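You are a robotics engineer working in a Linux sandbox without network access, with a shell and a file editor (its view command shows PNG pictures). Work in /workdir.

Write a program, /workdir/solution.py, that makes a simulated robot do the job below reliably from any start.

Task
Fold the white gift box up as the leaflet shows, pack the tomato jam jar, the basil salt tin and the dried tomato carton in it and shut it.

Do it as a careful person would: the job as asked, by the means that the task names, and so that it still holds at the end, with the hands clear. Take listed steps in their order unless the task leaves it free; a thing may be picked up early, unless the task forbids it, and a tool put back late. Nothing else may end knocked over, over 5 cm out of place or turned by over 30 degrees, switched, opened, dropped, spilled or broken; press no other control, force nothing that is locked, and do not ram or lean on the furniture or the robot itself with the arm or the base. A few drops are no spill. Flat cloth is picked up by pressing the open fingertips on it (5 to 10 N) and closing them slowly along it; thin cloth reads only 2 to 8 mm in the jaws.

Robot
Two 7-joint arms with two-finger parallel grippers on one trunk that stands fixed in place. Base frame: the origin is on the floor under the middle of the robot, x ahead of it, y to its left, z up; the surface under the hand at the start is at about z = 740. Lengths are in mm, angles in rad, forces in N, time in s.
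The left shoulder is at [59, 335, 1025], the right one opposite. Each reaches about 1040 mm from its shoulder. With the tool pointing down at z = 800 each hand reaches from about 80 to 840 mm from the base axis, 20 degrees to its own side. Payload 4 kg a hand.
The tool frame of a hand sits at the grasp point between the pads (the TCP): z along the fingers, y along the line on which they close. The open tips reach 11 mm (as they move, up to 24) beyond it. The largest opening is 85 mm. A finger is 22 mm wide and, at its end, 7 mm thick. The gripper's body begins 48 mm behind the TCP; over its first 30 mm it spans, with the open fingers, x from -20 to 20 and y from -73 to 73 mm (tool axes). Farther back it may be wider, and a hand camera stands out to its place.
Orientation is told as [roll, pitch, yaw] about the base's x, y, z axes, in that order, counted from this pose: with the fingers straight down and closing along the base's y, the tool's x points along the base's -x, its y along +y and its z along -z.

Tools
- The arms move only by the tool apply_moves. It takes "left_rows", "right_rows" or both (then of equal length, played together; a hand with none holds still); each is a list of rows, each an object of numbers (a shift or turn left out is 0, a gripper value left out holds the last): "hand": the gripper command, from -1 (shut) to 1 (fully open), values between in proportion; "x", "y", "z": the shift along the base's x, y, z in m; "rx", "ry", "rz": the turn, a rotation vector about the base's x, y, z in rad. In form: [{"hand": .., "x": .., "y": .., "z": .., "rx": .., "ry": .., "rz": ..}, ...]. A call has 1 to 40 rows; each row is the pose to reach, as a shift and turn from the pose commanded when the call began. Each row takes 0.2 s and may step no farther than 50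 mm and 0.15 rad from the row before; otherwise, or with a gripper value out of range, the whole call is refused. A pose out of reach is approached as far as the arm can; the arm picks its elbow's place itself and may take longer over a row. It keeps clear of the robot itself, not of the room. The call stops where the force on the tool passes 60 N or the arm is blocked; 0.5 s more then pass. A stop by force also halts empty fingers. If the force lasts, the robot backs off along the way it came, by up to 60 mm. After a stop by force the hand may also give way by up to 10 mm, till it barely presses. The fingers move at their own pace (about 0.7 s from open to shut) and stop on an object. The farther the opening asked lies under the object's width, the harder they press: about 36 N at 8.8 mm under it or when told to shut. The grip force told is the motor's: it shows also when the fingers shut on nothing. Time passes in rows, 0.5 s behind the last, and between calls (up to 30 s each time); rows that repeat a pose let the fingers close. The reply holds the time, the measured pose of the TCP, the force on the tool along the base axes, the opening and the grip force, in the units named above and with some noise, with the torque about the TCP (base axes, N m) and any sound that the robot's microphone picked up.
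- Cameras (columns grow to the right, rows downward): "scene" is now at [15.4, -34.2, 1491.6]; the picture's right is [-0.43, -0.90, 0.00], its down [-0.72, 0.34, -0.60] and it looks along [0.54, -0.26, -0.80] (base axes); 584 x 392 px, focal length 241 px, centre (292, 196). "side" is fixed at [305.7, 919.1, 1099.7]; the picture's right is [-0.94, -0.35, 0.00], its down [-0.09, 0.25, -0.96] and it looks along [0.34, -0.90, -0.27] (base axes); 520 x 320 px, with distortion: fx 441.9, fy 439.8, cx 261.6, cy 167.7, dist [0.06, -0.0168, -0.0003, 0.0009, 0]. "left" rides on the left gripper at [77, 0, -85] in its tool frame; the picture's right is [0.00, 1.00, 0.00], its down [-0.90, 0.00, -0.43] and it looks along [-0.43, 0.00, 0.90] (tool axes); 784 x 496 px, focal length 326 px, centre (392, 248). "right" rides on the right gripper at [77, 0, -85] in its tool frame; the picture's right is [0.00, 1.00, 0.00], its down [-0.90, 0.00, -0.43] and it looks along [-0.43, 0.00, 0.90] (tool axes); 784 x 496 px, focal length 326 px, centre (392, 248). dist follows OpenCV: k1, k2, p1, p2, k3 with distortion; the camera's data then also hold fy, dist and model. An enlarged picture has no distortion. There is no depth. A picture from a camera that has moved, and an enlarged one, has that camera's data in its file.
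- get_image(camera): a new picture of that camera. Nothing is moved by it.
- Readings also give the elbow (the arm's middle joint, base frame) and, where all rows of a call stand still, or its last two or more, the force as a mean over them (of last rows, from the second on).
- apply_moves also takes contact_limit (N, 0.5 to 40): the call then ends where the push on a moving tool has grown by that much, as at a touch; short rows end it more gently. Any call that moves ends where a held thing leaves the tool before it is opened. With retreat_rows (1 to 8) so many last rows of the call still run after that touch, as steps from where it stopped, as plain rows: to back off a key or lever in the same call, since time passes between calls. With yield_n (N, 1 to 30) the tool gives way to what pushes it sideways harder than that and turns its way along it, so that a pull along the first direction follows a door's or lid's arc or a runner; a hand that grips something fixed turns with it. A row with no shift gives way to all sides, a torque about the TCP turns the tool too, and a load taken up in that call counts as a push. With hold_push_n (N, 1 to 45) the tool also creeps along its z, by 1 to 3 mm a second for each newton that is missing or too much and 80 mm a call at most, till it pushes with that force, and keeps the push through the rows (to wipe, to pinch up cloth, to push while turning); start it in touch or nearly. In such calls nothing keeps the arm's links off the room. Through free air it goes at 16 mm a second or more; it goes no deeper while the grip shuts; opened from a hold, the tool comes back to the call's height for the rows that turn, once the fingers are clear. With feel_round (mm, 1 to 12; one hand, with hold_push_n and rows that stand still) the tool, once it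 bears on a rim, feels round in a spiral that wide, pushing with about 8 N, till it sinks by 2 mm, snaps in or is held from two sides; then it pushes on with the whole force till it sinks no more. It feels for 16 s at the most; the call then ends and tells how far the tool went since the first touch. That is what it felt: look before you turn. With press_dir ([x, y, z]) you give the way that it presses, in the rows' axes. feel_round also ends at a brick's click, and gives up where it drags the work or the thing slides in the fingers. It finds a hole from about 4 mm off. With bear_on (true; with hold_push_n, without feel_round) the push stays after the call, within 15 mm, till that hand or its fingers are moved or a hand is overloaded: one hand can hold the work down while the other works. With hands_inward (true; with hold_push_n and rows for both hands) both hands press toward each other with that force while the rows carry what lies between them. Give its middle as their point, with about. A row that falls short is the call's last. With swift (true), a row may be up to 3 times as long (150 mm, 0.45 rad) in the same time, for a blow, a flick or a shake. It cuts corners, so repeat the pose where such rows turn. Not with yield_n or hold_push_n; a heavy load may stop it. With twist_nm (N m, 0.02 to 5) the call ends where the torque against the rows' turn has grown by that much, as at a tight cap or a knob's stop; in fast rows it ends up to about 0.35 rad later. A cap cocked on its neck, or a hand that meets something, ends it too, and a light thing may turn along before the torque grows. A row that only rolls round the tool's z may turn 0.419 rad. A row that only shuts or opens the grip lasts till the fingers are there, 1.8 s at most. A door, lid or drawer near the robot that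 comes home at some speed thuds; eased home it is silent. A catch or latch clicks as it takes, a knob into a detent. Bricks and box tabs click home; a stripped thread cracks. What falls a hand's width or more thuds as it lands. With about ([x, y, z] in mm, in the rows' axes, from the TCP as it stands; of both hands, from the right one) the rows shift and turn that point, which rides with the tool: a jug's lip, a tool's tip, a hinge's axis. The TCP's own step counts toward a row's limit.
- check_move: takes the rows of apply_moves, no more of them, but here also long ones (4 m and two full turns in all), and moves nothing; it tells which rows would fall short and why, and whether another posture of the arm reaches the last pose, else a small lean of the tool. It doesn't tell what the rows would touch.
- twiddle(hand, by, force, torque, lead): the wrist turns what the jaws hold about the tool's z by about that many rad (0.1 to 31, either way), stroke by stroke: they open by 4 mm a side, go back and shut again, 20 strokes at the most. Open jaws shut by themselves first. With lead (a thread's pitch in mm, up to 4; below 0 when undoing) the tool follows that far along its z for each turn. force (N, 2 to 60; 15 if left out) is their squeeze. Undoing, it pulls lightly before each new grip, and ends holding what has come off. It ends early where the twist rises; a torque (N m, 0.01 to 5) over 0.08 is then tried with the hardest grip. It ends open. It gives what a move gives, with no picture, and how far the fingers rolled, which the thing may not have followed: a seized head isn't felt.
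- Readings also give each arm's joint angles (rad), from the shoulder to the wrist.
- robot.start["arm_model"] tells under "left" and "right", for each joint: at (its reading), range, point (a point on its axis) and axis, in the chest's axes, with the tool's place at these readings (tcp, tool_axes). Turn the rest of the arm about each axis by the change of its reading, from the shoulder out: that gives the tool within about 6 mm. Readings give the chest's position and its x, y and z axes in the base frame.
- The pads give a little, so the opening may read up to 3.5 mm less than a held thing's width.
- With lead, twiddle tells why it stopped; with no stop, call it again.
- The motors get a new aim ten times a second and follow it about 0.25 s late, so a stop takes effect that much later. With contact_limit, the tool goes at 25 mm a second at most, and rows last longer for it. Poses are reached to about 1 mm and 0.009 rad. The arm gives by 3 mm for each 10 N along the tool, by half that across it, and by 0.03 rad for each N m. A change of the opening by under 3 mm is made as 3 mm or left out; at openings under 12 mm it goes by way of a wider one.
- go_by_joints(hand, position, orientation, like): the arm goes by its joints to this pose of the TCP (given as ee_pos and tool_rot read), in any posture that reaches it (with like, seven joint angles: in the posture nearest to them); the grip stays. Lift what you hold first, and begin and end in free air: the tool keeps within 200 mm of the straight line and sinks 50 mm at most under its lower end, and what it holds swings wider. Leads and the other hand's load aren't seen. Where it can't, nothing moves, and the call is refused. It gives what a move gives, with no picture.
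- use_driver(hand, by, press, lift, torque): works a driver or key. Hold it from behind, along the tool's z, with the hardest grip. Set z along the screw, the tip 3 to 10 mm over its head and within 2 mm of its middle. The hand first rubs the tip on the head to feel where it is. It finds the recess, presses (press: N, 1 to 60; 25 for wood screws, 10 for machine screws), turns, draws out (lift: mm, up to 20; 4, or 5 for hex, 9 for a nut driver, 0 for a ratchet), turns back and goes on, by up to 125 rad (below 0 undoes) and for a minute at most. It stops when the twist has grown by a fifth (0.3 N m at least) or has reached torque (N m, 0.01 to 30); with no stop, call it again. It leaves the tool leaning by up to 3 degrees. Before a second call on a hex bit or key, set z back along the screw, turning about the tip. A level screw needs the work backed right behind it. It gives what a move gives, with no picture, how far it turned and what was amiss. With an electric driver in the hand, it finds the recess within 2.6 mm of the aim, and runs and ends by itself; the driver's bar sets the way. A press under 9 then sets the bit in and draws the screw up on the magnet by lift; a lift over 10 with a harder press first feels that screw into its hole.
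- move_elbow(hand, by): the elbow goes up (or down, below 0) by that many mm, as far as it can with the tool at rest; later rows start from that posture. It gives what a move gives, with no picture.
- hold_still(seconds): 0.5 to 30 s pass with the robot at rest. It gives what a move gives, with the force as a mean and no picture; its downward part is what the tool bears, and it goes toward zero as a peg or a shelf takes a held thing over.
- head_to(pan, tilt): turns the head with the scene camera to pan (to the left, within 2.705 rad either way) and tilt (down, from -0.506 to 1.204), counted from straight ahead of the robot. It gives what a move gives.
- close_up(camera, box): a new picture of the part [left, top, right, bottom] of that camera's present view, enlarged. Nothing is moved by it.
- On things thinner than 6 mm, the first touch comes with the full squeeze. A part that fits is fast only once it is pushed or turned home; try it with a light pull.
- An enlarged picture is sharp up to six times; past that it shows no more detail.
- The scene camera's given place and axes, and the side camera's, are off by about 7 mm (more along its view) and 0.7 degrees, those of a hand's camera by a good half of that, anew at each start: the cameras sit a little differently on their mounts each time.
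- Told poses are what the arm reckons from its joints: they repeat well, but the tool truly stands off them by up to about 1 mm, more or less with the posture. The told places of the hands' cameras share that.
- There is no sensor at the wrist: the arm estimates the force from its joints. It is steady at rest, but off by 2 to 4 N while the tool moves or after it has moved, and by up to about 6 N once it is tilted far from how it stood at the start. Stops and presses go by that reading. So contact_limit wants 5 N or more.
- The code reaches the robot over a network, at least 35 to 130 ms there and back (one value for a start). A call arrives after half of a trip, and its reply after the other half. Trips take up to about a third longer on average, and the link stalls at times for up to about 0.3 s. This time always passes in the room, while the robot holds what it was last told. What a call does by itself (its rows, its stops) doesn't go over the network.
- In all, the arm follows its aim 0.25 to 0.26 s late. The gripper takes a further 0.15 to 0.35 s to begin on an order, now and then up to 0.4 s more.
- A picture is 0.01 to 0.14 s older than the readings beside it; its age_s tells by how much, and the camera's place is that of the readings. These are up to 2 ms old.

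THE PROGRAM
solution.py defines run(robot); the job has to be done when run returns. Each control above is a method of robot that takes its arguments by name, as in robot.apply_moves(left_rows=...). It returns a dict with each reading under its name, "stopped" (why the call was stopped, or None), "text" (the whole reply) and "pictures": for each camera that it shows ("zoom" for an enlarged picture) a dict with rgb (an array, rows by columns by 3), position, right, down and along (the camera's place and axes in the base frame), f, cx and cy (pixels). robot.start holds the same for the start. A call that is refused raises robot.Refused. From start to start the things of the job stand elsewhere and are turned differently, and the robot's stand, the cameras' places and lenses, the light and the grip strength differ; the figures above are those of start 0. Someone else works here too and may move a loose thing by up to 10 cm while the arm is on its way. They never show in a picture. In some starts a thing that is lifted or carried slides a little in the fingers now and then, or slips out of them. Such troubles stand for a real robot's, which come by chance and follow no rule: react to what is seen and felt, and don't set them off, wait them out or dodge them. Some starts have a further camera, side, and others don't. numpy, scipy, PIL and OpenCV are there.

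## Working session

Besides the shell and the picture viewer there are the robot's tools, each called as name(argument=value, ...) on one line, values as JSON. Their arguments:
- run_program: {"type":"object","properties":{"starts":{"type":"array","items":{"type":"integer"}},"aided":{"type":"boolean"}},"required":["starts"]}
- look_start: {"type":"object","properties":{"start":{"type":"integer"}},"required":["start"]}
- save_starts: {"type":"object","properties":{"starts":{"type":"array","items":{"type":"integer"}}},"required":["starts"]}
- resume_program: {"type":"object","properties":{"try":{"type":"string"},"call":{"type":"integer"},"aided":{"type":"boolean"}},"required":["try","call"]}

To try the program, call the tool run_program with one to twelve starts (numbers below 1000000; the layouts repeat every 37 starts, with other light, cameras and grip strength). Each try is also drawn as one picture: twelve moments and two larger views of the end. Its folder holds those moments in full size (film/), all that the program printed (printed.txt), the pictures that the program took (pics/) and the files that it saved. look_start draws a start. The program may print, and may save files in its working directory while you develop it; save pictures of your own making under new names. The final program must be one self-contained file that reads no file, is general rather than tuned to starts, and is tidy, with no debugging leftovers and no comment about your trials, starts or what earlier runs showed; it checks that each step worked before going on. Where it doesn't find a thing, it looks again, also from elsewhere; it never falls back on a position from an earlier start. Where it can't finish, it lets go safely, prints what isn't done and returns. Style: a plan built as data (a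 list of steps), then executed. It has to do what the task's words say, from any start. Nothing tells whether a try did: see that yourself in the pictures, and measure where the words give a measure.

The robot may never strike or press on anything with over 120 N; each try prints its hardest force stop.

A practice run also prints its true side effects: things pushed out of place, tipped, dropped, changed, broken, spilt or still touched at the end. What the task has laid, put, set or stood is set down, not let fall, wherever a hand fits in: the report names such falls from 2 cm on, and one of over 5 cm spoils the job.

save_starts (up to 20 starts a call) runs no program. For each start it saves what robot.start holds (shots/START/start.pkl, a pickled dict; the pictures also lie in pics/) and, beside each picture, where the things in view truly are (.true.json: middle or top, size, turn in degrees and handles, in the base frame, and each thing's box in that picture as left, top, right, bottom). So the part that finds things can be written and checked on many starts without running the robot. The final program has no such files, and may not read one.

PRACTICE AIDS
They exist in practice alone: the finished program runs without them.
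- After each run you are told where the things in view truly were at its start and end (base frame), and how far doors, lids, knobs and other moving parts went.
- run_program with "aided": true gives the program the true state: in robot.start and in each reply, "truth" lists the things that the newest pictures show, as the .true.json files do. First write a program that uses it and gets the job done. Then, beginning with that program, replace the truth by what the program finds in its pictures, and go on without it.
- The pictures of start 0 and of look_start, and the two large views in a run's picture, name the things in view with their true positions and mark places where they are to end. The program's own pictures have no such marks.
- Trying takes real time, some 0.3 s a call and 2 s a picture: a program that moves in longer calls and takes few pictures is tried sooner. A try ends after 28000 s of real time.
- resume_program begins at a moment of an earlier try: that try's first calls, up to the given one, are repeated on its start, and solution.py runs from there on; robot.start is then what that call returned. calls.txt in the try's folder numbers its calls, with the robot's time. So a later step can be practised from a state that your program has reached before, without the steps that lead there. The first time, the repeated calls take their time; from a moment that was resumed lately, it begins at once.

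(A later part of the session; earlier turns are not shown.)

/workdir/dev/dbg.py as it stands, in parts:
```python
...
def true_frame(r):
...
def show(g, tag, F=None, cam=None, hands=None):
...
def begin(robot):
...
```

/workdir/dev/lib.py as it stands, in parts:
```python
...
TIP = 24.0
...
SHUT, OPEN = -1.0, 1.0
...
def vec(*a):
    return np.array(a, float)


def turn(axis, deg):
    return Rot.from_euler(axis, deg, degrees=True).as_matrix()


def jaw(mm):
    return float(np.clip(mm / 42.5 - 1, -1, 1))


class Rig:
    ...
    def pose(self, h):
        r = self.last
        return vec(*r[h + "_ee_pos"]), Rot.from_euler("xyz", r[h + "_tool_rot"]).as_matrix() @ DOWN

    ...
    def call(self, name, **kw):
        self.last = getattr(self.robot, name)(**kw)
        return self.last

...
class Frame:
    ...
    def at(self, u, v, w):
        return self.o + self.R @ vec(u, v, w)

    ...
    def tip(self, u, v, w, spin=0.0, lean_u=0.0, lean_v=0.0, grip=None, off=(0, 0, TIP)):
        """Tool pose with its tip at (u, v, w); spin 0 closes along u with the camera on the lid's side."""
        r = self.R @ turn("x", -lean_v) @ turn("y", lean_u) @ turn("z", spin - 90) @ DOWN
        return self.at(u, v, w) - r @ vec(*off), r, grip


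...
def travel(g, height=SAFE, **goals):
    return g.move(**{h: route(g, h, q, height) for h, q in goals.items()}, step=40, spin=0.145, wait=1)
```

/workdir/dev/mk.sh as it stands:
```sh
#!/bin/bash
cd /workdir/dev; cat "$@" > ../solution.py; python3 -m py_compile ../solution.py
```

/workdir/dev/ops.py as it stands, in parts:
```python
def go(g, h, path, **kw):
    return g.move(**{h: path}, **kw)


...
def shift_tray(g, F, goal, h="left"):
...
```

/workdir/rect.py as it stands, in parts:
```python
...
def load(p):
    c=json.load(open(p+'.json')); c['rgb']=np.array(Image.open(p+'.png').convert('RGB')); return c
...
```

resume_program(try="runs/034_start4", call=99, aided=true)

```text
start 4: the program ran to its end; ended at 325 s after 15 calls; force stops 0; side effects: gift is still touched; picture: runs/037_start4/film.png
truly, at the start (base frame, mm): white gift box middle [597.0, 168.0, 741.0], turned 64.0 degrees; tomato jam jar middle [598.0, -97.0, 759.0], turned 9.0 degrees; white gift box inside top [596.0, 168.0, 743.0], turned 64.0 degrees; basil salt tin middle [475.0, -203.0, 753.0], turned -123.0 degrees; dried tomato carton middle [805.0, -182.0, 753.0], turned 0.0 degrees; white gift box back wall middle [502.0, 214.0, 741.0], turned to -0.0 degrees (shut 90.0, open 0.0); white gift box lid middle [412.0, 257.0, 741.0], turned to 0.0 degrees (shut 90.0, open 0.0); white gift box right back ear middle [551.0, 313.0, 741.0], turned to 0.0 degrees (shut 90.0, open 0.0); white gift box right lid wing middle [452.0, 349.0, 741.0], turned to 0.0 degrees (shut 90.0, open 0.0); white gift box left lid wing middle [365.0, 168.0, 741.0], turned to 0.0 degrees (shut 90.0, open 0.0); white gift box left back ear middle [455.0, 114.0, 741.0],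 turned to 0.0 degrees (shut 90.0, open 0.0); white gift box lid flap middle [325.0, 299.0, 741.0], turned to 0.0 degrees (shut 90.0, open 0.0); white gift box right side middle [645.0, 267.0, 741.0], turned to 0.0 degrees (shut 90.0, open 0.0); white gift box left side middle [549.0, 68.0, 741.0], turned to 0.0 degrees (shut 90.0, open 0.0); white gift box front wall middle [693.0, 122.0, 741.0], turned to -0.0 degrees (shut 90.0, open 0.0); white gift box right front ear middle [742.0, 221.0, 741.0], turned to -0.0 degrees (shut 90.0, open 0.0)
truly, at the end (base frame, mm): white gift box middle [623.0, 167.0, 741.0], turned 91.0 degrees; tomato jam jar middle [598.0, -97.0, 759.0], turned 9.0 degrees; white gift box inside top [621.0, 167.0, 743.0], turned 91.0 degrees; basil salt tin middle [475.0, -203.0, 753.0], turned -123.0 degrees; dried tomato carton middle [805.0, -182.0, 753.0], turned 0.0 degrees; white gift box lid flap middle [423.0, 164.0, 881.0], turned to 85.6 degrees (shut 90.0, open 0.0); white gift box inner wall middle [698.0, 169.0, 767.0], turned to 100.6 degrees (shut 90.0, open 0.0); white gift box right side middle [622.0, 254.0, 766.0], turned to 89.6 degrees (shut 90.0, open 0.0); white gift box front wall middle [705.0, 169.0, 766.0], turned to 89.5 degrees (shut 90.0, open 0.0); white gift box left side middle [625.0, 81.0, 766.0], turned to 89.5 degrees (shut 90.0, open 0.0); white gift box right back ear middle [545.0, 226.0, 766.0], turned to 91.1 degrees (shut 90.0, open 0.0); white gift box left back ear middle [547.0, 106.0, 766.0], turned to 91.7 degrees (shut 90.0, open 0.0); white gift box back wall middle [517.0, 166.0, 742.0], turned to 0.1 degrees (shut 90.0, open 0.0); white gift box lid middle [451.0, 165.0, 805.0], turned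 to 55.8 degrees (shut 90.0, open 0.0); white gift box left lid wing middle [465.0, 84.0, 818.0], turned to 92.8 degrees (shut 90.0, open 0.0); white gift box right lid wing middle [463.0, 246.0, 818.0], turned to 92.3 degrees (shut 90.0, open 0.0)
truly, parts that move: white gift box back wall turns from 90 (shut) to 0 (open) degrees: -0 at the start, -0 to 11.2 on the way, 0.1 at the end; white gift box lid turns from 90 (shut) to 0 (open) degrees: 0 at the start, 0 to 114.8 on the way, 55.8 at the end; white gift box right back ear turns from 90 (shut) to 0 (open) degrees: 0 at the start, 0 to 140.6 on the way, 91.1 at the end; white gift box right lid wing turns from 90 (shut) to 0 (open) degrees: 0 at the start, 0 to 92.3 on the way, 92.3 at the end; white gift box left lid wing turns from 90 (shut) to 0 (open) degrees: 0 at the start, 0 to 103.3 on the way, 92.8 at the end; white gift box left back ear turns from 90 (shut) to 0 (open) degrees: 0 at the start, 0 to 140.5 on the way, 91.7 at the end; white gift box lid flap turns from 90 (shut) to 0 (open) degrees: 0 at the start, 0 to 93.4 on the way, 85.6 at the end; white gift box right side turns from 90 (shut) to 0 (open) degrees: 0 at the start, 0 to 89.6 on the way, 89.6 at the end
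[pre] t=307.0 Ltip=[-5.6,11.2,5.9] e=15.9 f=[3,9,28] Rtip=[0.8,294.6,1.8] e=6.3 f=[-1,7,6] box=[614.0,166.0,741.0],91.0,0 LS=90 RS=90 LBE=92 RBE=91 FW=90 WT=78 IW=101 FL=93 LW=93
[arc25] t=309.8 Ltip=[-6.1,9.8,5.9] e=16.0 f=[2,5,27] Rtip=[-0.1,278.8,71.2] e=3.7 f=[1,4,0] box=[616.0,166.0,741.0],91.0,0 BW=11 LID=12
[arc45] t=312.2 Ltip=[-6.2,9.5,5.9] e=16.1 f=[2,5,26] Rtip=[2.4,245.9,114.8] e=3.1 f=[0,5,2] box=[616.0,166.0,741.0],91.0,0 BW=10 LID=35
[arc70] t=315.7 Ltip=[-6.2,9.3,5.9] e=16.1 f=[2,5,26] Rtip=[3.1,176.2,156.1] e=0.6 f=[3,2,2] box=[616.0,166.0,741.0],91.0,0 LID=62
[slide124] t=318.4 Ltip=[-6.2,9.3,5.9] e=16.1 f=[2,5,26] Rtip=[-0.8,133.0,108.9] e=1.1 f=[2,3,1] box=[616.0,166.0,741.0],91.0,0 LID=84
[slide100] t=320.0 Ltip=[-6.3,8.6,5.6] e=16.0 f=[1,3,25] Rtip=[3.4,115.9,79.7] e=9.6 f=[1,10,12] box=[617.0,166.0,741.0],91.0,0 LBE=106 RBE=107 LID=95
[slide85] t=321.2 Ltip=[-6.3,7.1,5.9] e=16.6 f=[1,-3,22] Rtip=[2.9,104.1,62.9] e=12.6 f=[-4,17,15] box=[619.0,166.0,741.0],91.0,0 LBE=140 RBE=140 BW=0 LID=115 FL=85 LW=103
[slide74] t=322.1 Ltip=[-4.1,2.9,6.0] e=18.4 f=[1,-12,19] Rtip=[4.7,99.6,62.8] e=19.2 f=[-7,26,19] box=[623.0,167.0,741.0],91.0,0 
[off] t=325.0 Ltip=[-4.4,3.1,5.7] e=17.8 f=[1,-4,23] Rtip=[-0.4,247.8,101.6] e=0.8 f=[3,1,0] box=[623.0,167.0,741.0],91.0,0 LBE=92 RBE=91 LID=56 LW=93
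```

```bash
cd /workdir/dev
cat > e8.py <<'EOF'

def swing(F, pose, deg, v=81.5, w=1.5):
    c, R = F.at(0, v, w), F.R @ turn("x", deg) @ F.R.T
    return c + R @ (pose[0] - c), R @ pose[1], pose[2]

def run(robot):
    g, F = begin(robot)
    h, o = "right", "left"
    H = lambda w: F.tip(-5, 12, w, 180, lean_u=18, lean_v=-18, grip=SHUT)
    W = lambda w, op: F.tip(-81.5, 215, w, 0, lean_v=20, grip=jaw(op))
    travel(g, **{h: W(60, 30), o: H(14)})
    go(g, o, [H(-6)], step=6, wait=1)
    go(g, h, [W(13, 30), W(13, 0)], step=12, wait=4); show(g, "pinch", F); print(g.last[h + "_opening"])
    for a, b in ((0, 20), (20, 48)):
        go(g, h, [swing(F, W(13, 0), t) for t in np.linspace(a, b, 6)[1:]], step=10, wait=1); show(g, f"swing{b}", F)
    go(g, h, [swing(F, W(13, 0), 22)], step=12)
    go(g, h, [swing(F, W(13, 30), 22)], wait=3)
    go(g, h, [swing(F, W(75, 30), 22)], step=20); show(g, "let go", F)
    def P(b, a, r, lean, gap=0.0):
        b, f = math.radians(b), math.radians(b + a)
        c = vec(81.5, 1.5) + 48 * vec(math.cos(b), math.sin(b)) + r * vec(math.cos(f), math.sin(f)) + (1.5 + gap) * vec(math.sin(f), -math.cos(f))
        return F.tip(0, *c, 0, lean_u=-15, lean_v=lean, grip=SHUT, off=(-11, 0, TIP))
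    travel(g, height=170, **{h: P(15, 0, 175, 15, 20)})
    go(g, h, [P(15, 0, 158, 15, 20)] + [P(b, 6, 158, 15 + (b - 15) / 2, 16) for b in (20, 30, 40, 50)], step=12, wait=1); show(g, "push50", F)
    go(g, h, [P(b, 7, r, 35) for b, r in ((55, 140), (65, 130), (75, 125), (85, 125), (90, 125))], step=12, wait=1); show(g, "push90", F)
    for a in (15, 25, 35):
        go(g, h, [P(90, a, 125, 35)], step=12, wait=1); show(g, f"lid{a}", F)
    go(g, h, [P(90, 10, 125, 35), P(70, 7, 130, 35), P(50, 7, 175, 25, 10)], step=20, wait=1); show(g, "off", F, "scene")
EOF
./mk.sh lib.py dbg.py ops.py e8.py
```

```text
(no output)
```

resume_program(try="runs/034_start4", call=99, aided=true)

```text
start 4: the program ran to its end; ended at 337 s after 18 calls; force stops 0; side effects: gift is still touched; picture: runs/038_start4/film.png
truly, at the start (base frame, mm): white gift box middle [597.0, 168.0, 741.0], turned 64.0 degrees; tomato jam jar middle [598.0, -97.0, 759.0], turned 9.0 degrees; white gift box inside top [596.0, 168.0, 743.0], turned 64.0 degrees; basil salt tin middle [475.0, -203.0, 753.0], turned -123.0 degrees; dried tomato carton middle [805.0, -182.0, 753.0], turned 0.0 degrees; white gift box back wall middle [502.0, 214.0, 741.0], turned to -0.0 degrees (shut 90.0, open 0.0); white gift box lid middle [412.0, 257.0, 741.0], turned to 0.0 degrees (shut 90.0, open 0.0); white gift box right back ear middle [551.0, 313.0, 741.0], turned to 0.0 degrees (shut 90.0, open 0.0); white gift box right lid wing middle [452.0, 349.0, 741.0], turned to 0.0 degrees (shut 90.0, open 0.0); white gift box left lid wing middle [365.0, 168.0, 741.0], turned to 0.0 degrees (shut 90.0, open 0.0); white gift box left back ear middle [455.0, 114.0, 741.0],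 turned to 0.0 degrees (shut 90.0, open 0.0); white gift box lid flap middle [325.0, 299.0, 741.0], turned to 0.0 degrees (shut 90.0, open 0.0); white gift box right side middle [645.0, 267.0, 741.0], turned to 0.0 degrees (shut 90.0, open 0.0); white gift box left side middle [549.0, 68.0, 741.0], turned to 0.0 degrees (shut 90.0, open 0.0); white gift box front wall middle [693.0, 122.0, 741.0], turned to -0.0 degrees (shut 90.0, open 0.0); white gift box right front ear middle [742.0, 221.0, 741.0], turned to -0.0 degrees (shut 90.0, open 0.0)
truly, at the end (base frame, mm): white gift box middle [616.0, 166.0, 741.0], turned 91.0 degrees; tomato jam jar middle [598.0, -97.0, 759.0], turned 9.0 degrees; white gift box inside top [614.0, 166.0, 743.0], turned 91.0 degrees; basil salt tin middle [475.0, -203.0, 753.0], turned -123.0 degrees; dried tomato carton middle [805.0, -182.0, 753.0], turned 0.0 degrees; white gift box inner wall middle [691.0, 167.0, 767.0], turned to 100.6 degrees (shut 90.0, open 0.0); white gift box right side middle [615.0, 252.0, 766.0], turned to 89.6 degrees (shut 90.0, open 0.0); white gift box wall top middle [695.0, 167.0, 790.0], turned to 78.4 degrees (shut 90.0, open 0.0); white gift box front wall middle [698.0, 167.0, 766.0], turned to 89.5 degrees (shut 90.0, open 0.0); white gift box left side middle [618.0, 79.0, 766.0], turned to 89.4 degrees (shut 90.0, open 0.0); white gift box right back ear middle [537.0, 224.0, 766.0], turned to 91.0 degrees (shut 90.0, open 0.0); white gift box left back ear middle [540.0, 105.0, 766.0], turned to 91.5 degrees (shut 90.0, open 0.0); white gift box back wall middle [511.0, 164.0, 746.0], turned to 11.9 degrees (shut 90.0, open 0.0); white gift box left front ear middle [695.0, 109.0,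 766.0], turned to 89.6 degrees (shut 90.0, open 0.0); white gift box lid flap middle [342.0, 161.0, 799.0], turned to 92.9 degrees (shut 90.0, open 0.0); white gift box left lid wing middle [414.0, 80.0, 785.0], turned to 89.6 degrees (shut 90.0, open 0.0)
truly, parts that move: white gift box back wall turns from 90 (shut) to 0 (open) degrees: -0 at the start, -0 to 44 on the way, 11.9 at the end; white gift box lid turns from 90 (shut) to 0 (open) degrees: 0 at the start, -0.9 to 4.7 on the way, -0.9 at the end; white gift box right back ear turns from 90 (shut) to 0 (open) degrees: 0 at the start, 0 to 91 on the way, 91 at the end; white gift box right lid wing turns from 90 (shut) to 0 (open) degrees: 0 at the start, 0 to 92.3 on the way, 92.3 at the end; white gift box left lid wing turns from 90 (shut) to 0 (open) degrees: 0 at the start, 0 to 92.8 on the way, 89.6 at the end; white gift box left back ear turns from 90 (shut) to 0 (open) degrees: 0 at the start, 0 to 91.6 on the way, 91.5 at the end; white gift box lid flap turns from 90 (shut) to 0 (open) degrees: 0 at the start, 0 to 92.9 on the way, 92.9 at the end; white gift box right side turns from 90 (shut) to 0 (open) degrees: 0 at the start, 0 to 89.6 on the way, 89.6 at the end
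[pinch] t=308.1 Ltip=[-5.4,11.5,5.9] e=11.9 f=[2,6,21] Rtip=[-81.3,215.7,13.4] e=0.8 f=[3,0,2] box=[614.0,166.0,741.0],91.0,0 LS=90 RS=90 LBE=92 RBE=91 FW=90 WT=78 IW=101 FL=93 LW=90
2.9
[swing20] t=310.9 Ltip=[-5.9,11.4,6.1] e=12.1 f=[2,6,21] Rtip=[-82.6,203.5,56.0] e=2.3 f=[1,-2,-4] box=[615.0,165.0,741.0],91.0,0 BW=16 LID=5
[swing48] t=313.7 Ltip=[-6.0,11.3,6.1] e=12.1 f=[1,6,21] Rtip=[-82.7,163.3,107.4] e=1.8 f=[-2,1,-5] box=[615.0,165.0,741.0],91.0,0 BW=44
[let go] t=319.0 Ltip=[-5.7,9.8,5.9] e=12.1 f=[1,4,20] Rtip=[-81.6,178.4,119.9] e=0.6 f=[-1,2,0] box=[616.0,166.0,741.0],91.0,0 BW=12 LID=-1
[push50] t=326.4 Ltip=[-5.8,9.8,5.9] e=12.1 f=[1,4,20] Rtip=[-0.1,225.5,153.3] e=1.0 f=[1,0,2] box=[616.0,166.0,741.0],91.0,0 
[push90] t=330.1 Ltip=[-5.8,9.7,5.9] e=12.1 f=[0,4,20] Rtip=[-1.1,77.6,167.3] e=1.3 f=[3,2,1] box=[616.0,166.0,741.0],91.0,0 RW=92
[lid15] t=331.3 Ltip=[-5.8,9.7,5.9] e=12.1 f=[1,4,20] Rtip=[-0.7,60.4,163.9] e=1.0 f=[2,2,1] box=[616.0,166.0,741.0],91.0,0 
[lid25] t=332.5 Ltip=[-5.8,9.7,5.9] e=12.1 f=[1,4,20] Rtip=[-1.1,39.9,157.0] e=1.2 f=[2,1,1] box=[616.0,166.0,741.0],91.0,0 
[lid35] t=333.8 Ltip=[-5.8,9.7,5.9] e=12.1 f=[1,4,20] Rtip=[-0.5,20.6,146.2] e=0.6 f=[2,2,0] box=[616.0,166.0,741.0],91.0,0 
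[off] t=337.0 Ltip=[-5.9,9.6,5.9] e=12.1 f=[1,4,20] Rtip=[-0.8,227.8,174.2] e=0.9 f=[2,0,1] box=[616.0,166.0,741.0],91.0,0
```

```bash
cd /workdir/dev; cat runs.txt 2>/dev/null; tail -12 ../runs/038_start4/calls.txt; cat > e9.py <<'EOF'

def run(robot):
    g, F = begin(robot)
    h, o = "right", "left"
    H = lambda w: F.tip(-5, 12, w, 180, lean_u=18, lean_v=-18, grip=SHUT)
    def P(b, a, r, lean, back=0.0):
        b, f = math.radians(b), math.radians(b + a)
        c = vec(81.5, 1.5) + 48 * vec(math.cos(b), math.sin(b)) + r * vec(math.cos(f), math.sin(f)) + 1.5 * vec(math.sin(f), -math.cos(f))
        return F.tip(0, *c, 0, lean_u=-15, lean_v=lean, grip=SHUT, off=(-11, 0, TIP - back))
    travel(g, height=150, **{h: P(6, 0, 172, 15, 14), o: H(14)})
    go(g, o, [H(-6)], step=6, wait=1)
    go(g, h, [P(8, 0, 160, 15, 14)] + [P(b, 4, 154, 15 + (b - 10) / 2, 14) for b in (14, 20, 30, 40, 50)], step=12, wait=1); show(g, "push50", F)
    go(g, h, [P(b, 7, r, 35) for b, r in ((55, 136), (65, 130), (75, 125), (85, 125), (90, 125))], step=12, wait=1); show(g, "push90", F)
    for a in (15, 25, 35):
        go(g, h, [P(90, a, 125, 35)], step=12, wait=1); show(g, f"lid{a}", F)
    go(g, h, [P(90, 10, 125, 35), P(70, 7, 130, 35), P(50, 7, 140, 35), P(40, 0, 185, 25)], step=20, wait=1); show(g, "off", F, "scene")
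    go(g, o, [H(100)], step=15)
    go(g, h, [P(40, 0, 185, 25)], wait=1); show(g, "free", F, "scene")
EOF
./mk.sh lib.py dbg.py ops.py e9.py
```

```text
106 313.7 s apply_moves
107 315.7 s apply_moves
108 317.5 s apply_moves
109 319.0 s apply_moves
110 322.6 s apply_moves
111 326.4 s apply_moves
112 330.1 s apply_moves
113 331.3 s apply_moves
114 332.5 s apply_moves
115 333.8 s apply_moves
116 337.0 s apply_moves
117 337.1 s get_image
```

resume_program(try="runs/038_start4", call=109, aided=true)

```text
start 4: the program ran to its end; ended at 344 s after 14 calls; force stops 0; side effects: none; picture: runs/039_start4/film.png
truly, at the start (base frame, mm): white gift box middle [597.0, 168.0, 741.0], turned 64.0 degrees; tomato jam jar middle [598.0, -97.0, 759.0], turned 9.0 degrees; white gift box inside top [596.0, 168.0, 743.0], turned 64.0 degrees; basil salt tin middle [475.0, -203.0, 753.0], turned -123.0 degrees; dried tomato carton middle [805.0, -182.0, 753.0], turned 0.0 degrees; white gift box back wall middle [502.0, 214.0, 741.0], turned to -0.0 degrees (shut 90.0, open 0.0); white gift box lid middle [412.0, 257.0, 741.0], turned to 0.0 degrees (shut 90.0, open 0.0); white gift box right back ear middle [551.0, 313.0, 741.0], turned to 0.0 degrees (shut 90.0, open 0.0); white gift box right lid wing middle [452.0, 349.0, 741.0], turned to 0.0 degrees (shut 90.0, open 0.0); white gift box left lid wing middle [365.0, 168.0, 741.0], turned to 0.0 degrees (shut 90.0, open 0.0); white gift box left back ear middle [455.0, 114.0, 741.0], turned to 0.0 degrees (shut 90.0, open 0.0); white gift box lid flap middle [325.0, 299.0, 741.0], turned to 0.0 degrees (shut 90.0, open 0.0); white gift box right side middle [645.0, 267.0, 741.0], turned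 to 0.0 degrees (shut 90.0, open 0.0); white gift box left side middle [549.0, 68.0, 741.0], turned to 0.0 degrees (shut 90.0, open 0.0); white gift box front wall middle [693.0, 122.0, 741.0], turned to -0.0 degrees (shut 90.0, open 0.0); white gift box right front ear middle [742.0, 221.0, 741.0], turned to -0.0 degrees (shut 90.0, open 0.0)
truly, at the end (base frame, mm): white gift box middle [617.0, 168.0, 741.0], turned 96.0 degrees; tomato jam jar middle [598.0, -97.0, 759.0], turned 9.0 degrees; white gift box inside top [615.0, 168.0, 743.0], turned 96.0 degrees; basil salt tin middle [475.0, -203.0, 753.0], turned -123.0 degrees; dried tomato carton middle [805.0, -182.0, 753.0], turned 0.0 degrees; white gift box lid flap middle [410.0, 145.0, 901.0], turned to 82.3 degrees (shut 90.0, open 0.0); white gift box wall top middle [695.0, 177.0, 790.0], turned to 78.4 degrees (shut 90.0, open 0.0); white gift box inner wall middle [691.0, 177.0, 767.0], turned to 100.6 degrees (shut 90.0, open 0.0); white gift box right side middle [607.0, 254.0, 766.0], turned to 89.6 degrees (shut 90.0, open 0.0); white gift box left side middle [627.0, 82.0, 766.0], turned to 89.4 degrees (shut 90.0, open 0.0); white gift box front wall middle [698.0, 177.0, 766.0], turned to 89.5 degrees (shut 90.0, open 0.0); white gift box right back ear middle [533.0, 219.0, 766.0], turned to 91.1 degrees (shut 90.0, open 0.0); white gift box left back ear middle [547.0, 100.0, 766.0], turned to 91.5 degrees (shut 90.0, open 0.0); white gift box lid middle [448.0, 149.0, 829.0], turned to 7.0 degrees (shut 90.0, open 0.0); white gift box back wall middle [518.0, 157.0, 757.0], turned to 40.6 degrees (shut 90.0, open 0.0); white gift box right lid wing middle [451.0, 231.0, 844.0], turned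 to 92.3 degrees (shut 90.0, open 0.0)
truly, parts that move: white gift box back wall turns from 90 (shut) to 0 (open) degrees: -0 at the start, -0 to 90.6 on the way, 40.6 at the end; white gift box lid turns from 90 (shut) to 0 (open) degrees: 0 at the start, -0.9 to 23.6 on the way, 7 at the end; white gift box right back ear turns from 90 (shut) to 0 (open) degrees: 0 at the start, 0 to 91.2 on the way, 91.1 at the end; white gift box right lid wing turns from 90 (shut) to 0 (open) degrees: 0 at the start, 0 to 92.3 on the way, 92.3 at the end; white gift box left lid wing turns from 90 (shut) to 0 (open) degrees: 0 at the start, 0 to 92.8 on the way, 89.6 at the end; white gift box left back ear turns from 90 (shut) to 0 (open) degrees: 0 at the start, 0 to 91.6 on the way, 91.5 at the end; white gift box lid flap turns from 90 (shut) to 0 (open) degrees: 0 at the start, 0 to 92.9 on the way, 82.3 at the end; white gift box right side turns from 90 (shut) to 0 (open) degrees: 0 at the start, 0 to 89.6 on the way, 89.6 at the end
[push50] t=329.6 Ltip=[-5.1,11.6,5.8] e=11.8 f=[2,8,20] Rtip=[3.2,206.1,144.8] e=0.9 f=[3,3,0] box=[616.0,166.0,741.0],91.0,0 LS=90 RS=90 LBE=92 RBE=91 FW=90 WT=78 IW=101 BW=45 LID=10 FL=93 LW=90
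[push90] t=333.2 Ltip=[-4.9,11.6,6.0] e=12.0 f=[2,7,20] Rtip=[-0.2,77.4,167.5] e=0.8 f=[2,2,2] box=[616.0,166.0,741.0],91.0,0 BW=88
[lid15] t=334.4 Ltip=[-4.9,11.5,6.0] e=12.0 f=[2,7,21] Rtip=[-0.5,60.1,163.8] e=1.0 f=[2,4,0] box=[616.0,166.0,741.0],91.0,0 BW=91 LID=14
[lid25] t=335.5 Ltip=[-4.3,9.0,6.1] e=12.4 f=[0,-4,16] Rtip=[0.3,44.2,159.9] e=5.8 f=[-2,12,8] box=[618.0,166.0,741.0],92.0,0 LID=20 FL=88
[lid35] t=336.7 Ltip=[-0.3,3.3,6.4] e=16.2 f=[6,-10,20] Rtip=[3.6,32.1,156.8] e=16.2 f=[-5,24,16] box=[623.0,171.0,741.0],95.0,0 LID=24 FL=81
[off] t=340.6 Ltip=[-2.2,6.7,5.9] e=13.3 f=[5,0,20] Rtip=[-0.3,271.4,145.2] e=0.7 f=[2,0,0] box=[620.0,170.0,741.0],97.0,0 BW=41 LID=7 FL=82 RW=92
[free] t=343.9 Ltip=[-4.7,11.9,99.9] e=0.4 f=[0,2,0] Rtip=[-0.3,270.8,145.0] e=0.6 f=[2,0,0] box=[617.0,168.0,741.0],96.0,0
```

```bash
cd /workdir
cat topm.py | head -40; ls pics | head -30; python3 - <<'EOF'
import json,glob
for n in range(27):
    t=json.load(open(f'/workdir/shots/{n}/pics/000_scene.true.json'))
    t=t if isinstance(t,list) else t['things']
    d={x['name']:x for x in t}
    b=d['white gift box']
    print(n,b['centre'][:2],b['yaw'],[ (k[:6],d[k]['centre'][:2],d[k].get('yaw')) for k in d if 'box' not in k], len(glob.glob(f'/workdir/shots/{n}/pics/*side.png')))
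EOF
```

```text
import pickle,numpy as np,cv2
from PIL import Image
from rect import proj
W=Image.new('RGB',(300*6,230*5))
for s in range(27):
    d=pickle.load(open(f'shots/{s}/start.pkl','rb')); c=d['pictures']['scene']
    X,Y=np.meshgrid(np.arange(1070,150,-4.),np.arange(700,-500,-4.),indexing='ij')
    q=proj(c,np.stack([X,Y,X*0+740],-1)).astype(np.float32)-.5
    im=cv2.remap(c['rgb'],q[...,0],q[...,1],cv2.INTER_LINEAR)
    im=np.clip(im*(110/im[im>0].mean()),0,255).astype(np.uint8)
    for x in (300,800): cv2.line(im,(0,(1070-x)//4),(300,(1070-x)//4),(0,255,0))
    for y in (0,400,-400): cv2.line(im,((700-y)//4,0),((700-y)//4,230),(0,255,255))
    cv2.putText(im,str(s),(5,20),0,.6,(255,255,0),2)
    W.paste(Image.fromarray(im),((s%6)*300,(s//6)*230))
W.save('/tmp/a.png')
0 [616.0, 43.0] -6.0 [('tomato', [821.0, -77.0], -108.0), ('basil ', [482.0, -131.0], 73.0), ('dried ', [725.0, -250.0], -149.0)] 1
1 [601.0, 156.0] 54.0 [('tomato', [643.0, -249.0], -57.0), ('basil ', [623.0, -103.0], -84.0), ('dried ', [753.0, -199.0], -139.0)] 1
2 [667.0, 118.0] -7.0 [('tomato', [701.0, -174.0], -21.0), ('basil ', [469.0, -187.0], 25.0), ('dried ', [564.0, -135.0], -12.0)] 1
3 [562.0, -33.0] 107.0 [('tomato', [529.0, -270.0], -98.0), ('basil ', [759.0, -189.0], -151.0), ('dried ', [802.0, -104.0], 174.0)] 1
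4 [597.0, 168.0] 64.0 [('tomato', [598.0, -97.0], 9.0), ('basil ', [475.0, -203.0], -123.0), ('dried ', [805.0, -182.0], 0.0)] 1
5 [590.0, 85.0] 25.0 [('tomato', [505.0, -100.0], -86.0), ('basil ', [596.0, -158.0], 126.0), ('dried ', [727.0, -184.0], 127.0)] 1
6 [658.0, 69.0] 41.0 [('tomato', [739.0, -288.0], 2.0), ('basil ', [646.0, -173.0], -133.0), ('dried ', [501.0, -142.0], -166.0)] 1
7 [620.0, 88.0] -2.0 [('tomato', [600.0, -136.0], -37.0), ('basil ', [678.0, -221.0], 57.0), ('dried ', [577.0, -222.0], -161.0)] 1
8 [534.0, 115.0] 60.0 [('tomato', [619.0, -278.0], -62.0), ('basil ', [629.0, -188.0], 142.0), ('dried ', [480.0, -150.0], -36.0)] 1
9 [611.0, 55.0] -14.0 [('tomato', [842.0, -130.0], -26.0), ('basil ', [516.0, -178.0], -115.0), ('dried ', [666.0, -224.0], -47.0)] 1
10 [551.0, 15.0] 79.0 [('tomato', [605.0, -212.0], -19.0), ('basil ', [780.0, -146.0], -53.0), ('dried ', [779.0, -262.0], -45.0)] 1
11 [623.0, 115.0] 74.0 [('tomato', [666.0, -299.0], -117.0), ('basil ', [623.0, -148.0], -24.0), ('dried ', [761.0, -235.0], 29.0)] 1
12 [604.0, 82.0] -32.0 [('tomato', [503.0, -193.0], -153.0), ('basil ', [747.0, -98.0], -23.0), ('dried ', [637.0, -209.0], -169.0)] 1
13 [600.0, 50.0] 31.0 [('tomato', [572.0, -159.0], 79.0), ('basil ', [730.0, -282.0], 122.0), ('dried ', [782.0, -169.0], 60.0)] 1
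14 [479.0, 29.0] 6.0 [('tomato', [734.0, -291.0], 102.0), ('basil ', [699.0, -193.0], -33.0), ('dried ', [559.0, -248.0], 10.0)] 1
15 [635.0, 100.0] 55.0 [('tomato', [600.0, -123.0], -105.0), ('basil ', [818.0, -166.0], 44.0), ('dried ', [451.0, -116.0], -141.0)] 1
16 [619.0, -59.0] 104.0 [('tomato', [895.0, -179.0], 169.0), ('basil ', [723.0, -240.0], -15.0), ('dried ', [617.0, -298.0], -11.0)] 1
17 [574.0, 177.0] -21.0 [('tomato', [454.0, -69.0], 174.0), ('basil ', [658.0, -190.0], 83.0), ('dried ', [795.0, -207.0], -150.0)] 1
18 [581.0, 55.0] -2.0 [('tomato', [760.0, -284.0], -63.0), ('basil ', [473.0, -240.0], -10.0), ('dried ', [798.0, -112.0], -173.0)] 1
19 [543.0, 70.0] 82.0 [('tomato', [776.0, -75.0], 177.0), ('basil ', [490.0, -127.0], -69.0), ('dried ', [597.0, -149.0], 21.0)] 1
20 [660.0, 128.0] 62.0 [('tomato', [530.0, -51.0], -7.0), ('basil ', [632.0, -79.0], -153.0), ('dried ', [690.0, -184.0], 37.0)] 1
21 [580.0, 83.0] 98.0 [('tomato', [849.0, -31.0], 105.0), ('basil ', [788.0, -170.0], -85.0), ('dried ', [616.0, -236.0], 145.0)] 1
22 [514.0, 148.0] 70.0 [('tomato', [493.0, -69.0], 128.0), ('basil ', [588.0, -240.0], -107.0), ('dried ', [739.0, -123.0], -153.0)] 1
23 [606.0, 115.0] -26.0 [('tomato', [629.0, -242.0], -57.0), ('basil ', [740.0, -208.0], 136.0), ('dried ', [629.0, -138.0], -15.0)] 1
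24 [555.0, 107.0] 134.0 [('tomato', [429.0, -239.0], 97.0), ('basil ', [826.0, -232.0], -23.0), ('dried ', [718.0, -126.0], 85.0)] 1
25 [531.0, -4.0] 126.0 [('tomato', [759.0, -112.0], 126.0), ('basil ', [942.0, -69.0], -76.0), ('dried ', [847.0, -115.0], 128.0)] 1
26 [598.0, 114.0] 51.0 [('tomato', [423.0, -32.0], -132.0), ('basil ', [833.0, -208.0], 10.0), ('dried ', [782.0, -107.0], 11.0)] 1
```

```bash
cd /workdir; python3 topm.py; python3 - <<'EOF'
from PIL import Image
W=Image.new('RGB',(520*3,320*2))
for i,s in enumerate((4,14,16,25,8,20)):
    W.paste(Image.open(f'/workdir/shots/{s}/pics/000_side.png'),((i%3)*520,(i//3)*320))
W.save('/tmp/b.png')
EOF
```

```text
(no output)
```

View /tmp/a.png

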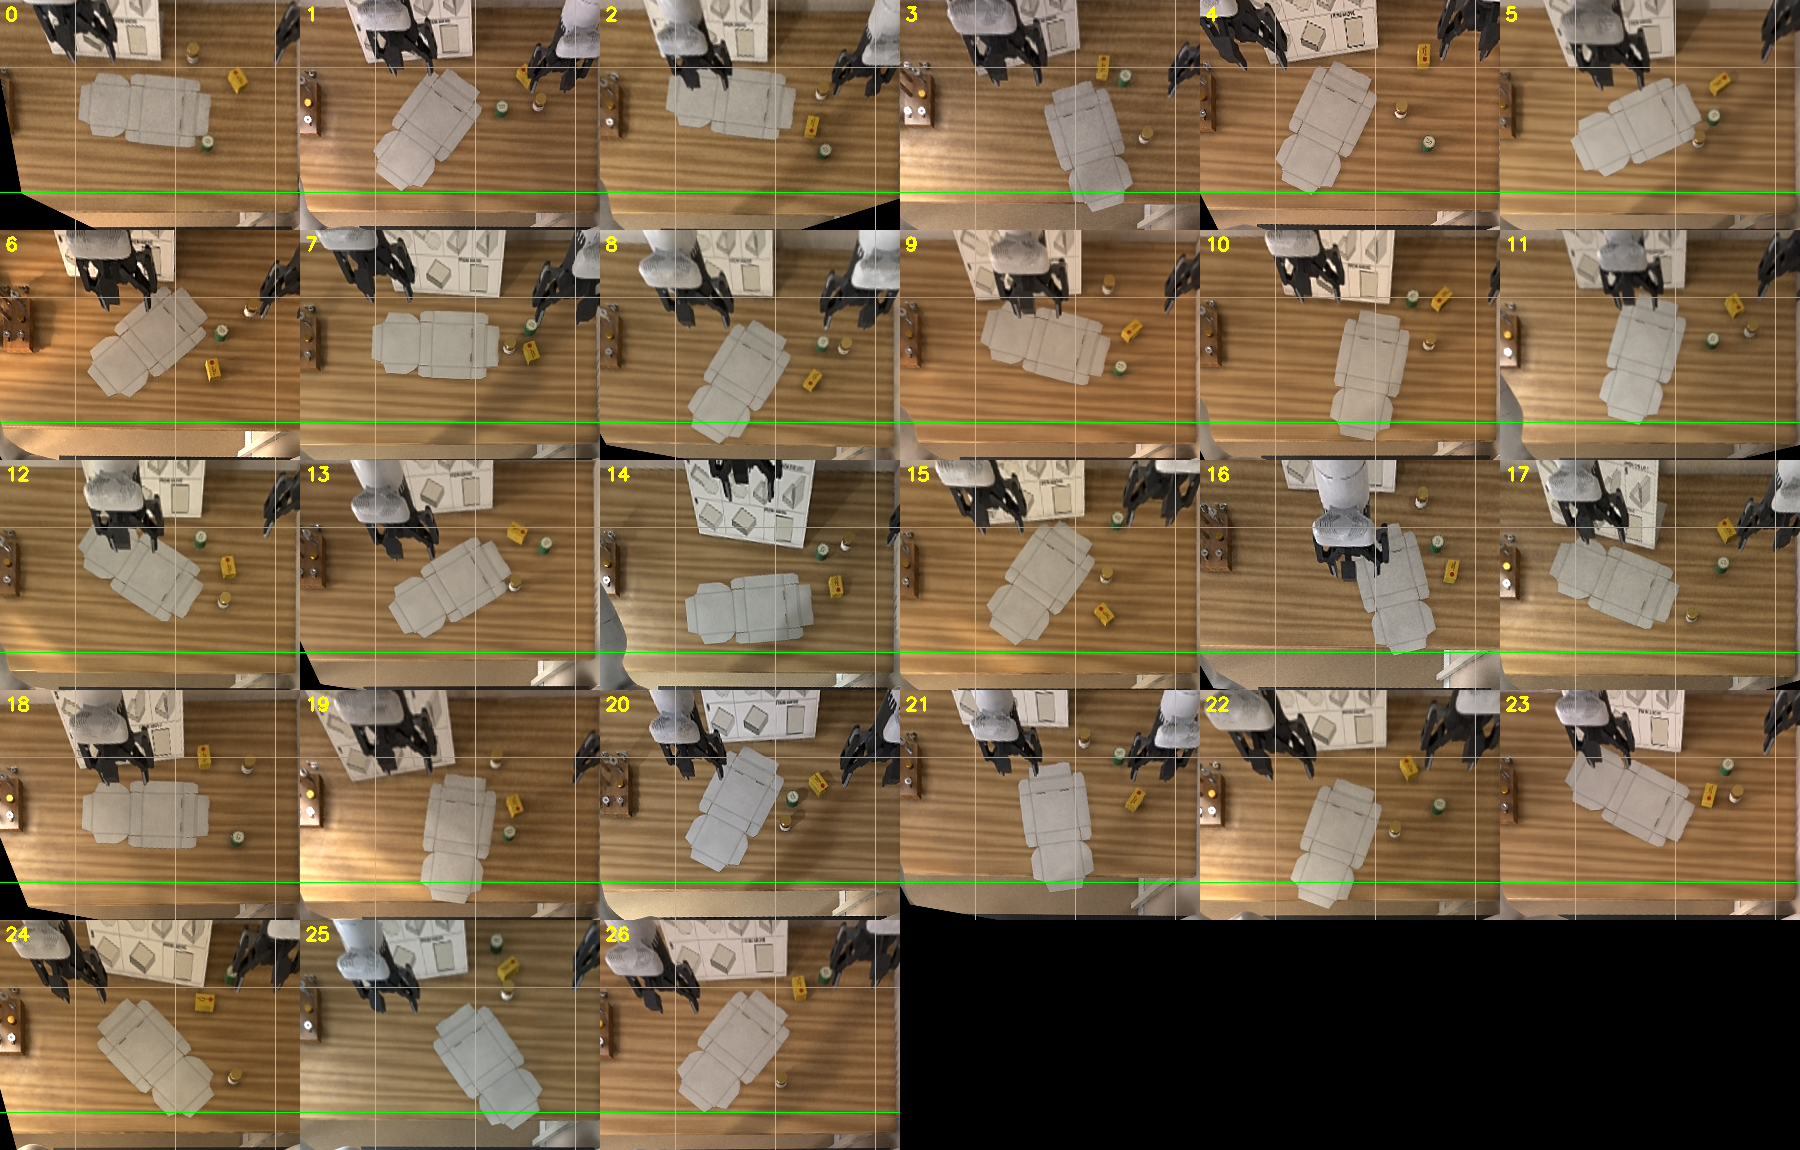

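View /tmp/b.png

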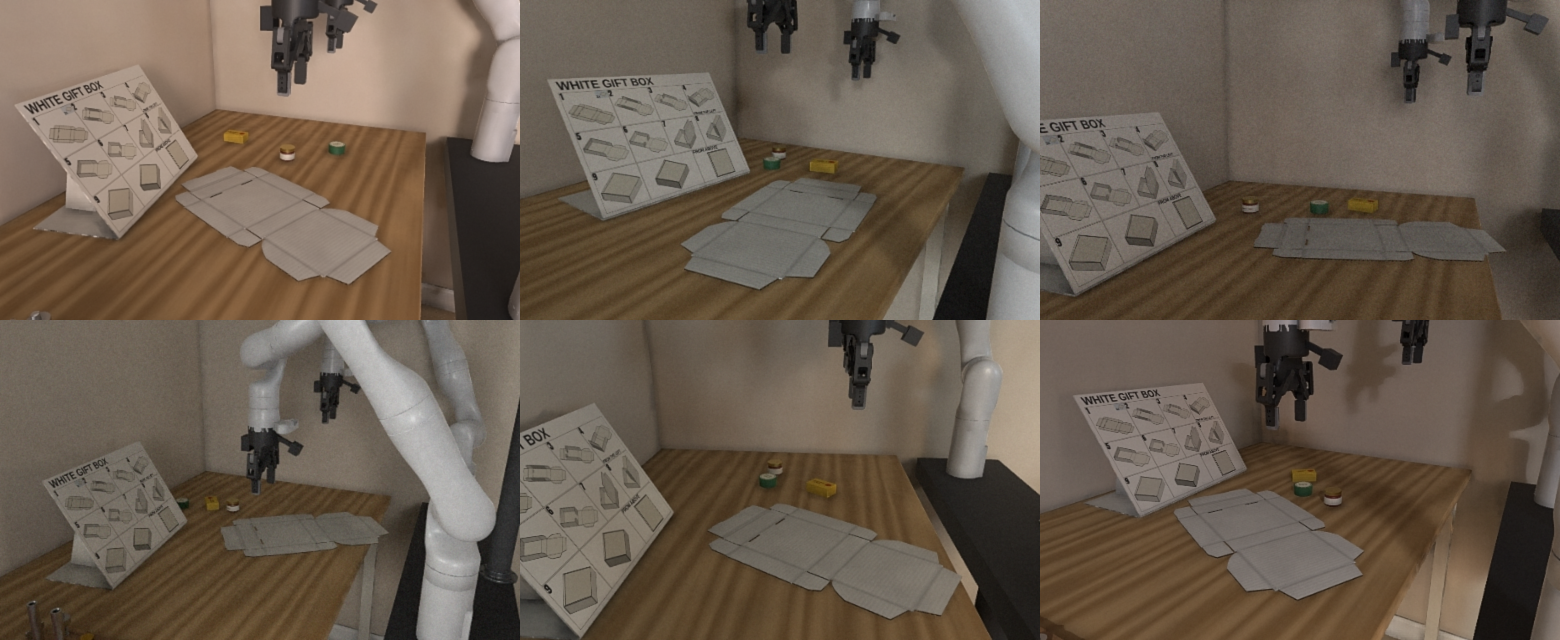

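```bash
cd /workdir/dev; tail -16 ../runs/039_start4/calls.txt; cat > e9.py <<'EOF'

def run(robot):
    g, F = begin(robot)
    h, o = "right", "left"
    def P(b, a, r, lean, back=0.0):
        b, f = math.radians(b), math.radians(b + a)
        c = vec(81.5, 1.5) + 48 * vec(math.cos(b), math.sin(b)) + r * vec(math.cos(f), math.sin(f)) + 1.5 * vec(math.sin(f), -math.cos(f))
        return F.tip(0, *c, 0, lean_u=-15, lean_v=lean, grip=SHUT, off=(-11, 0, TIP - back))
    go(g, h, [P(90, 5, 125, 35), P(70, 7, 130, 35), P(50, 7, 140, 35), P(40, 0, 185, 25)], step=20, wait=1); show(g, "off", F, "scene")
    go(g, h, [F.tip(-250, 150, 200, 0)], step=40)
    shift_tray(g, F, Frame(520, 170, 90)); g.call("get_image", camera="scene"); F = true_frame(g.last); print(F.o, F.yaw)
    H = lambda v, w: F.tip(0, v, w, 180, lean_v=-20, grip=SHUT)
    travel(g, height=150, **{h: P(30, 0, 185, 25, 14), o: H(-79, 62)})
    go(g, o, [H(-79, 40)], step=6, wait=1); show(g, "held", F)
    go(g, h, [P(32, 0, 160, 25, 14)] + [P(b, 4, 154, 15 + (b - 10) / 2, 14) for b in (40, 50)], step=12, wait=1); show(g, "push50", F)
    go(g, h, [P(b, 7, r, 35) for b, r in ((55, 136), (65, 130), (75, 125), (85, 125), (90, 125))], step=12, wait=1); show(g, "push90", F)
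    for a in (22, 40, 55, 68, 76, 80):
        go(g, h, [P(90, a, 125, 35 - a / 6)], step=10, wait=1); show(g, f"lid{a}", F)
    go(g, o, [H(-79, 54), H(-110, 70)], step=6, wait=1); show(g, "out", F)
    for a in (86, 90, 94):
        go(g, h, [P(90, a, 130, 20)], step=4, wait=1); show(g, f"lid{a}", F, hands=[h])
    go(g, h, [P(90, 80, 130, 20), P(90, 50, 130, 20)], step=6, wait=3); show(g, "off", F, "scene")
EOF
./mk.sh lib.py dbg.py ops.py e9.py
```

```text
108 317.5 s apply_moves
109 319.0 s apply_moves
110 320.8 s apply_moves
111 320.9 s get_image
112 324.1 s apply_moves
113 325.6 s apply_moves
114 329.6 s apply_moves
115 333.2 s apply_moves
116 334.4 s apply_moves
117 335.5 s apply_moves
118 336.7 s apply_moves
119 340.6 s apply_moves
120 340.7 s get_image
121 342.9 s apply_moves
122 343.9 s apply_moves
123 344.0 s get_image
```

resume_program(try="runs/039_start4", call=116, aided=true)

```text
start 4: the program ran to its end; ended at 393 s after 27 calls; force stops 0; side effects: gift lid is still touched; picture: runs/040_start4/film.png
truly, at the start (base frame, mm): white gift box middle [597.0, 168.0, 741.0], turned 64.0 degrees; tomato jam jar middle [598.0, -97.0, 759.0], turned 9.0 degrees; white gift box inside top [596.0, 168.0, 743.0], turned 64.0 degrees; basil salt tin middle [475.0, -203.0, 753.0], turned -123.0 degrees; dried tomato carton middle [805.0, -182.0, 753.0], turned 0.0 degrees; white gift box back wall middle [502.0, 214.0, 741.0], turned to -0.0 degrees (shut 90.0, open 0.0); white gift box lid middle [412.0, 257.0, 741.0], turned to 0.0 degrees (shut 90.0, open 0.0); white gift box right back ear middle [551.0, 313.0, 741.0], turned to 0.0 degrees (shut 90.0, open 0.0); white gift box right lid wing middle [452.0, 349.0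, 741.0], turned to 0.0 degrees (shut 90.0, open 0.0); white gift box left lid wing middle [365.0, 168.0, 741.0], turned to 0.0 degrees (shut 90.0, open 0.0); white gift box left back ear middle [455.0, 114.0, 741.0], turned to 0.0 degrees (shut 90.0, open 0.0); white gift box lid flap middle [325.0, 299.0, 741.0], turned to 0.0 degrees (shut 90.0, open 0.0); white gift box right side middle [645.0, 267.0, 741.0], turned to 0.0 degrees (shut 90.0, open 0.0); white gift box left side middle [549.0, 68.0, 741.0], turned to 0.0 degrees (shut 90.0, open 0.0); white gift box front wall middle [693.0, 122.0, 741.0], turned to -0.0 degrees (shut 90.0, open 0.0); white gift box right front ear middle [742.0, 221.0, 741.0], turned to -0.0 degrees (shut 90.0, open 0.0)
truly, at the end (base frame, mm): white gift box middle [520.0, 177.0, 741.0], turned 93.0 degrees; tomato jam jar middle [598.0, -97.0, 759.0], turned 9.0 degrees; white gift box inside top [518.0, 177.0, 743.0], turned 93.0 degrees; basil salt tin middle [475.0, -203.0, 753.0], turned -123.0 degrees; dried tomato carton middle [805.0, -182.0, 753.0], turned 0.0 degrees; white gift box lid flap middle [562.0, 179.0, 868.0], turned to 91.6 degrees (shut 90.0, open 0.0); white gift box wall top middle [598.0, 181.0, 790.0], turned to 79.0 degrees (shut 90.0, open 0.0); white gift box lid middle [491.0, 175.0, 836.0], turned to 61.0 degrees (shut 90.0, open 0.0); white gift box front wall middle [601.0, 181.0, 766.0], turned to 89.5 degrees (shut 90.0, open 0.0); white gift box inner wall middle [594.0, 181.0, 767.0], turned to 100.0 degrees (shut 90.0, open 0.0); white gift box left lid wing middle [509.0, 94.0, 824.0], turned to 89.6 degrees (shut 90.0, open 0.0); white gift box right lid wing middle [500.0, 257.0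, 824.0], turned to 91.8 degrees (shut 90.0, open 0.0); white gift box left side middle [525.0, 90.0, 766.0], turned to 89.5 degrees (shut 90.0, open 0.0); white gift box back wall middle [434.0, 172.0, 765.0], turned to 80.8 degrees (shut 90.0, open 0.0); white gift box right side middle [515.0, 263.0, 766.0], turned to 89.6 degrees (shut 90.0, open 0.0); white gift box left back ear middle [444.0, 113.0, 766.0], turned to 88.9 degrees (shut 90.0, open 0.0)
truly, parts that move: white gift box back wall turns from 90 (shut) to 0 (open) degrees: -0 at the start, -0 to 90.6 on the way, 80.8 at the end; white gift box lid turns from 90 (shut) to 0 (open) degrees: 0 at the start, -0.9 to 92 on the way, 61 at the end; white gift box right back ear turns from 90 (shut) to 0 (open) degrees: 0 at the start, 0 to 91 on the way, 90.5 at the end; white gift box right lid wing turns from 90 (shut) to 0 (open) degrees: 0 at the start, 0 to 92.3 on the way, 91.8 at the end; white gift box left lid wing turns from 90 (shut) to 0 (open) degrees: 0 at the start, 0 to 89.6 on the way, 89.6 at the end; white gift box left back ear turns from 90 (shut) to 0 (open) degrees: 0 at the start, 0 to 91.6 on the way, 88.9 at the end; white gift box lid flap turns from 90 (shut) to 0 (open) degrees: 0 at the start, 0 to 102.2 on the way, 91.6 at the end; white gift box right side turns from 90 (shut) to 0 (open) degrees: 0 at the start, 0 to 89.6 on the way, 89.6 at the end
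[off] t=339.7 Ltip=[-4.1,54.4,26.1] e=0.1 f=[0,-1,0] Rtip=[0.4,270.7,146.1] e=0.8 f=[2,0,2] box=[681.0,176.0,741.0],95.0,0 LS=89 RS=90 LBE=91 RBE=91 WT=78 IW=101 BW=36 FL=93 LW=90 RW=92
pinch 28.3
[517. 178. 740.] 93.0
[held] t=366.0 Ltip=[-0.5,-80.9,50.7] e=10.9 f=[1,2,17] Rtip=[3.5,288.3,99.7] e=0.1 f=[1,1,1] box=[517.0,178.0,742.0],93.0,0 FW=90
[push50] t=368.8 Ltip=[-0.5,-81.5,50.7] e=11.0 f=[1,1,17] Rtip=[3.7,205.7,144.9] e=0.4 f=[1,1,1] box=[517.0,178.0,742.0],93.0,1 LID=1
[push90] t=372.4 Ltip=[-0.6,-82.1,50.6] e=11.1 f=[0,0,16] Rtip=[-0.1,76.3,167.6] e=0.5 f=[2,3,2] box=[517.0,177.0,743.0],93.0,1 BW=90 LID=6
[lid22] t=374.0 Ltip=[-0.6,-82.5,50.6] e=11.2 f=[0,0,16] Rtip=[-0.0,45.7,160.4] e=0.3 f=[3,3,2] box=[517.0,177.0,744.0],93.0,2 LID=20
[lid40] t=375.5 Ltip=[-0.6,-82.7,50.6] e=11.2 f=[0,-1,16] Rtip=[0.1,11.3,140.9] e=0.7 f=[2,2,3] box=[517.0,177.0,744.0],93.0,2 LID=39
[lid55] t=377.2 Ltip=[-0.7,-82.1,50.6] e=11.1 f=[0,0,16] Rtip=[0.1,-10.3,118.1] e=0.4 f=[1,1,2] box=[517.0,177.0,743.0],93.0,1 LID=54
[lid68] t=378.6 Ltip=[-0.6,-81.2,50.5] e=10.8 f=[1,2,16] Rtip=[0.2,-24.1,93.7] e=0.7 f=[2,3,3] box=[517.0,177.0,742.0],93.0,0 LID=68 FL=94
[lid76] t=379.7 Ltip=[-0.6,-81.3,50.4] e=10.7 f=[0,2,16] Rtip=[0.1,-29.4,77.7] e=0.8 f=[1,2,4] box=[517.0,177.0,742.0],93.0,0 LID=78 FL=101
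[lid80] t=380.7 Ltip=[-0.7,-81.3,50.3] e=10.6 f=[0,1,16] Rtip=[-0.1,-30.9,69.6] e=0.9 f=[2,3,4] box=[517.0,177.0,742.0],93.0,0 LID=82 FL=102
[out] t=383.3 Ltip=[0.1,-109.7,69.8] e=0.4 f=[-1,2,0] Rtip=[-0.1,-31.5,68.9] e=0.6 f=[1,2,2] box=[517.0,177.0,741.0],93.0,0 FL=95
[lid86] t=384.9 Rtip=[0.1,-38.6,56.1] e=1.0 f=[0,0,2] box=[520.0,177.0,741.0],93.0,0 LID=89 FL=93
[lid90] t=386.2 Rtip=[0.5,-38.7,50.4] e=3.3 f=[0,0,7] box=[520.0,177.0,741.0],93.0,0 LID=92
[lid94] t=387.6 Rtip=[1.1,-39.0,49.9] e=11.7 f=[-3,4,18] box=[521.0,178.0,741.0],93.0,0 
[off] t=392.4 Ltip=[0.1,-109.7,70.0] e=0.3 f=[-1,2,0] Rtip=[0.4,-7.7,130.7] e=1.1 f=[1,1,0] box=[520.0,177.0,741.0],93.0,0 LBE=89 BW=81 LID=61 FL=92
```

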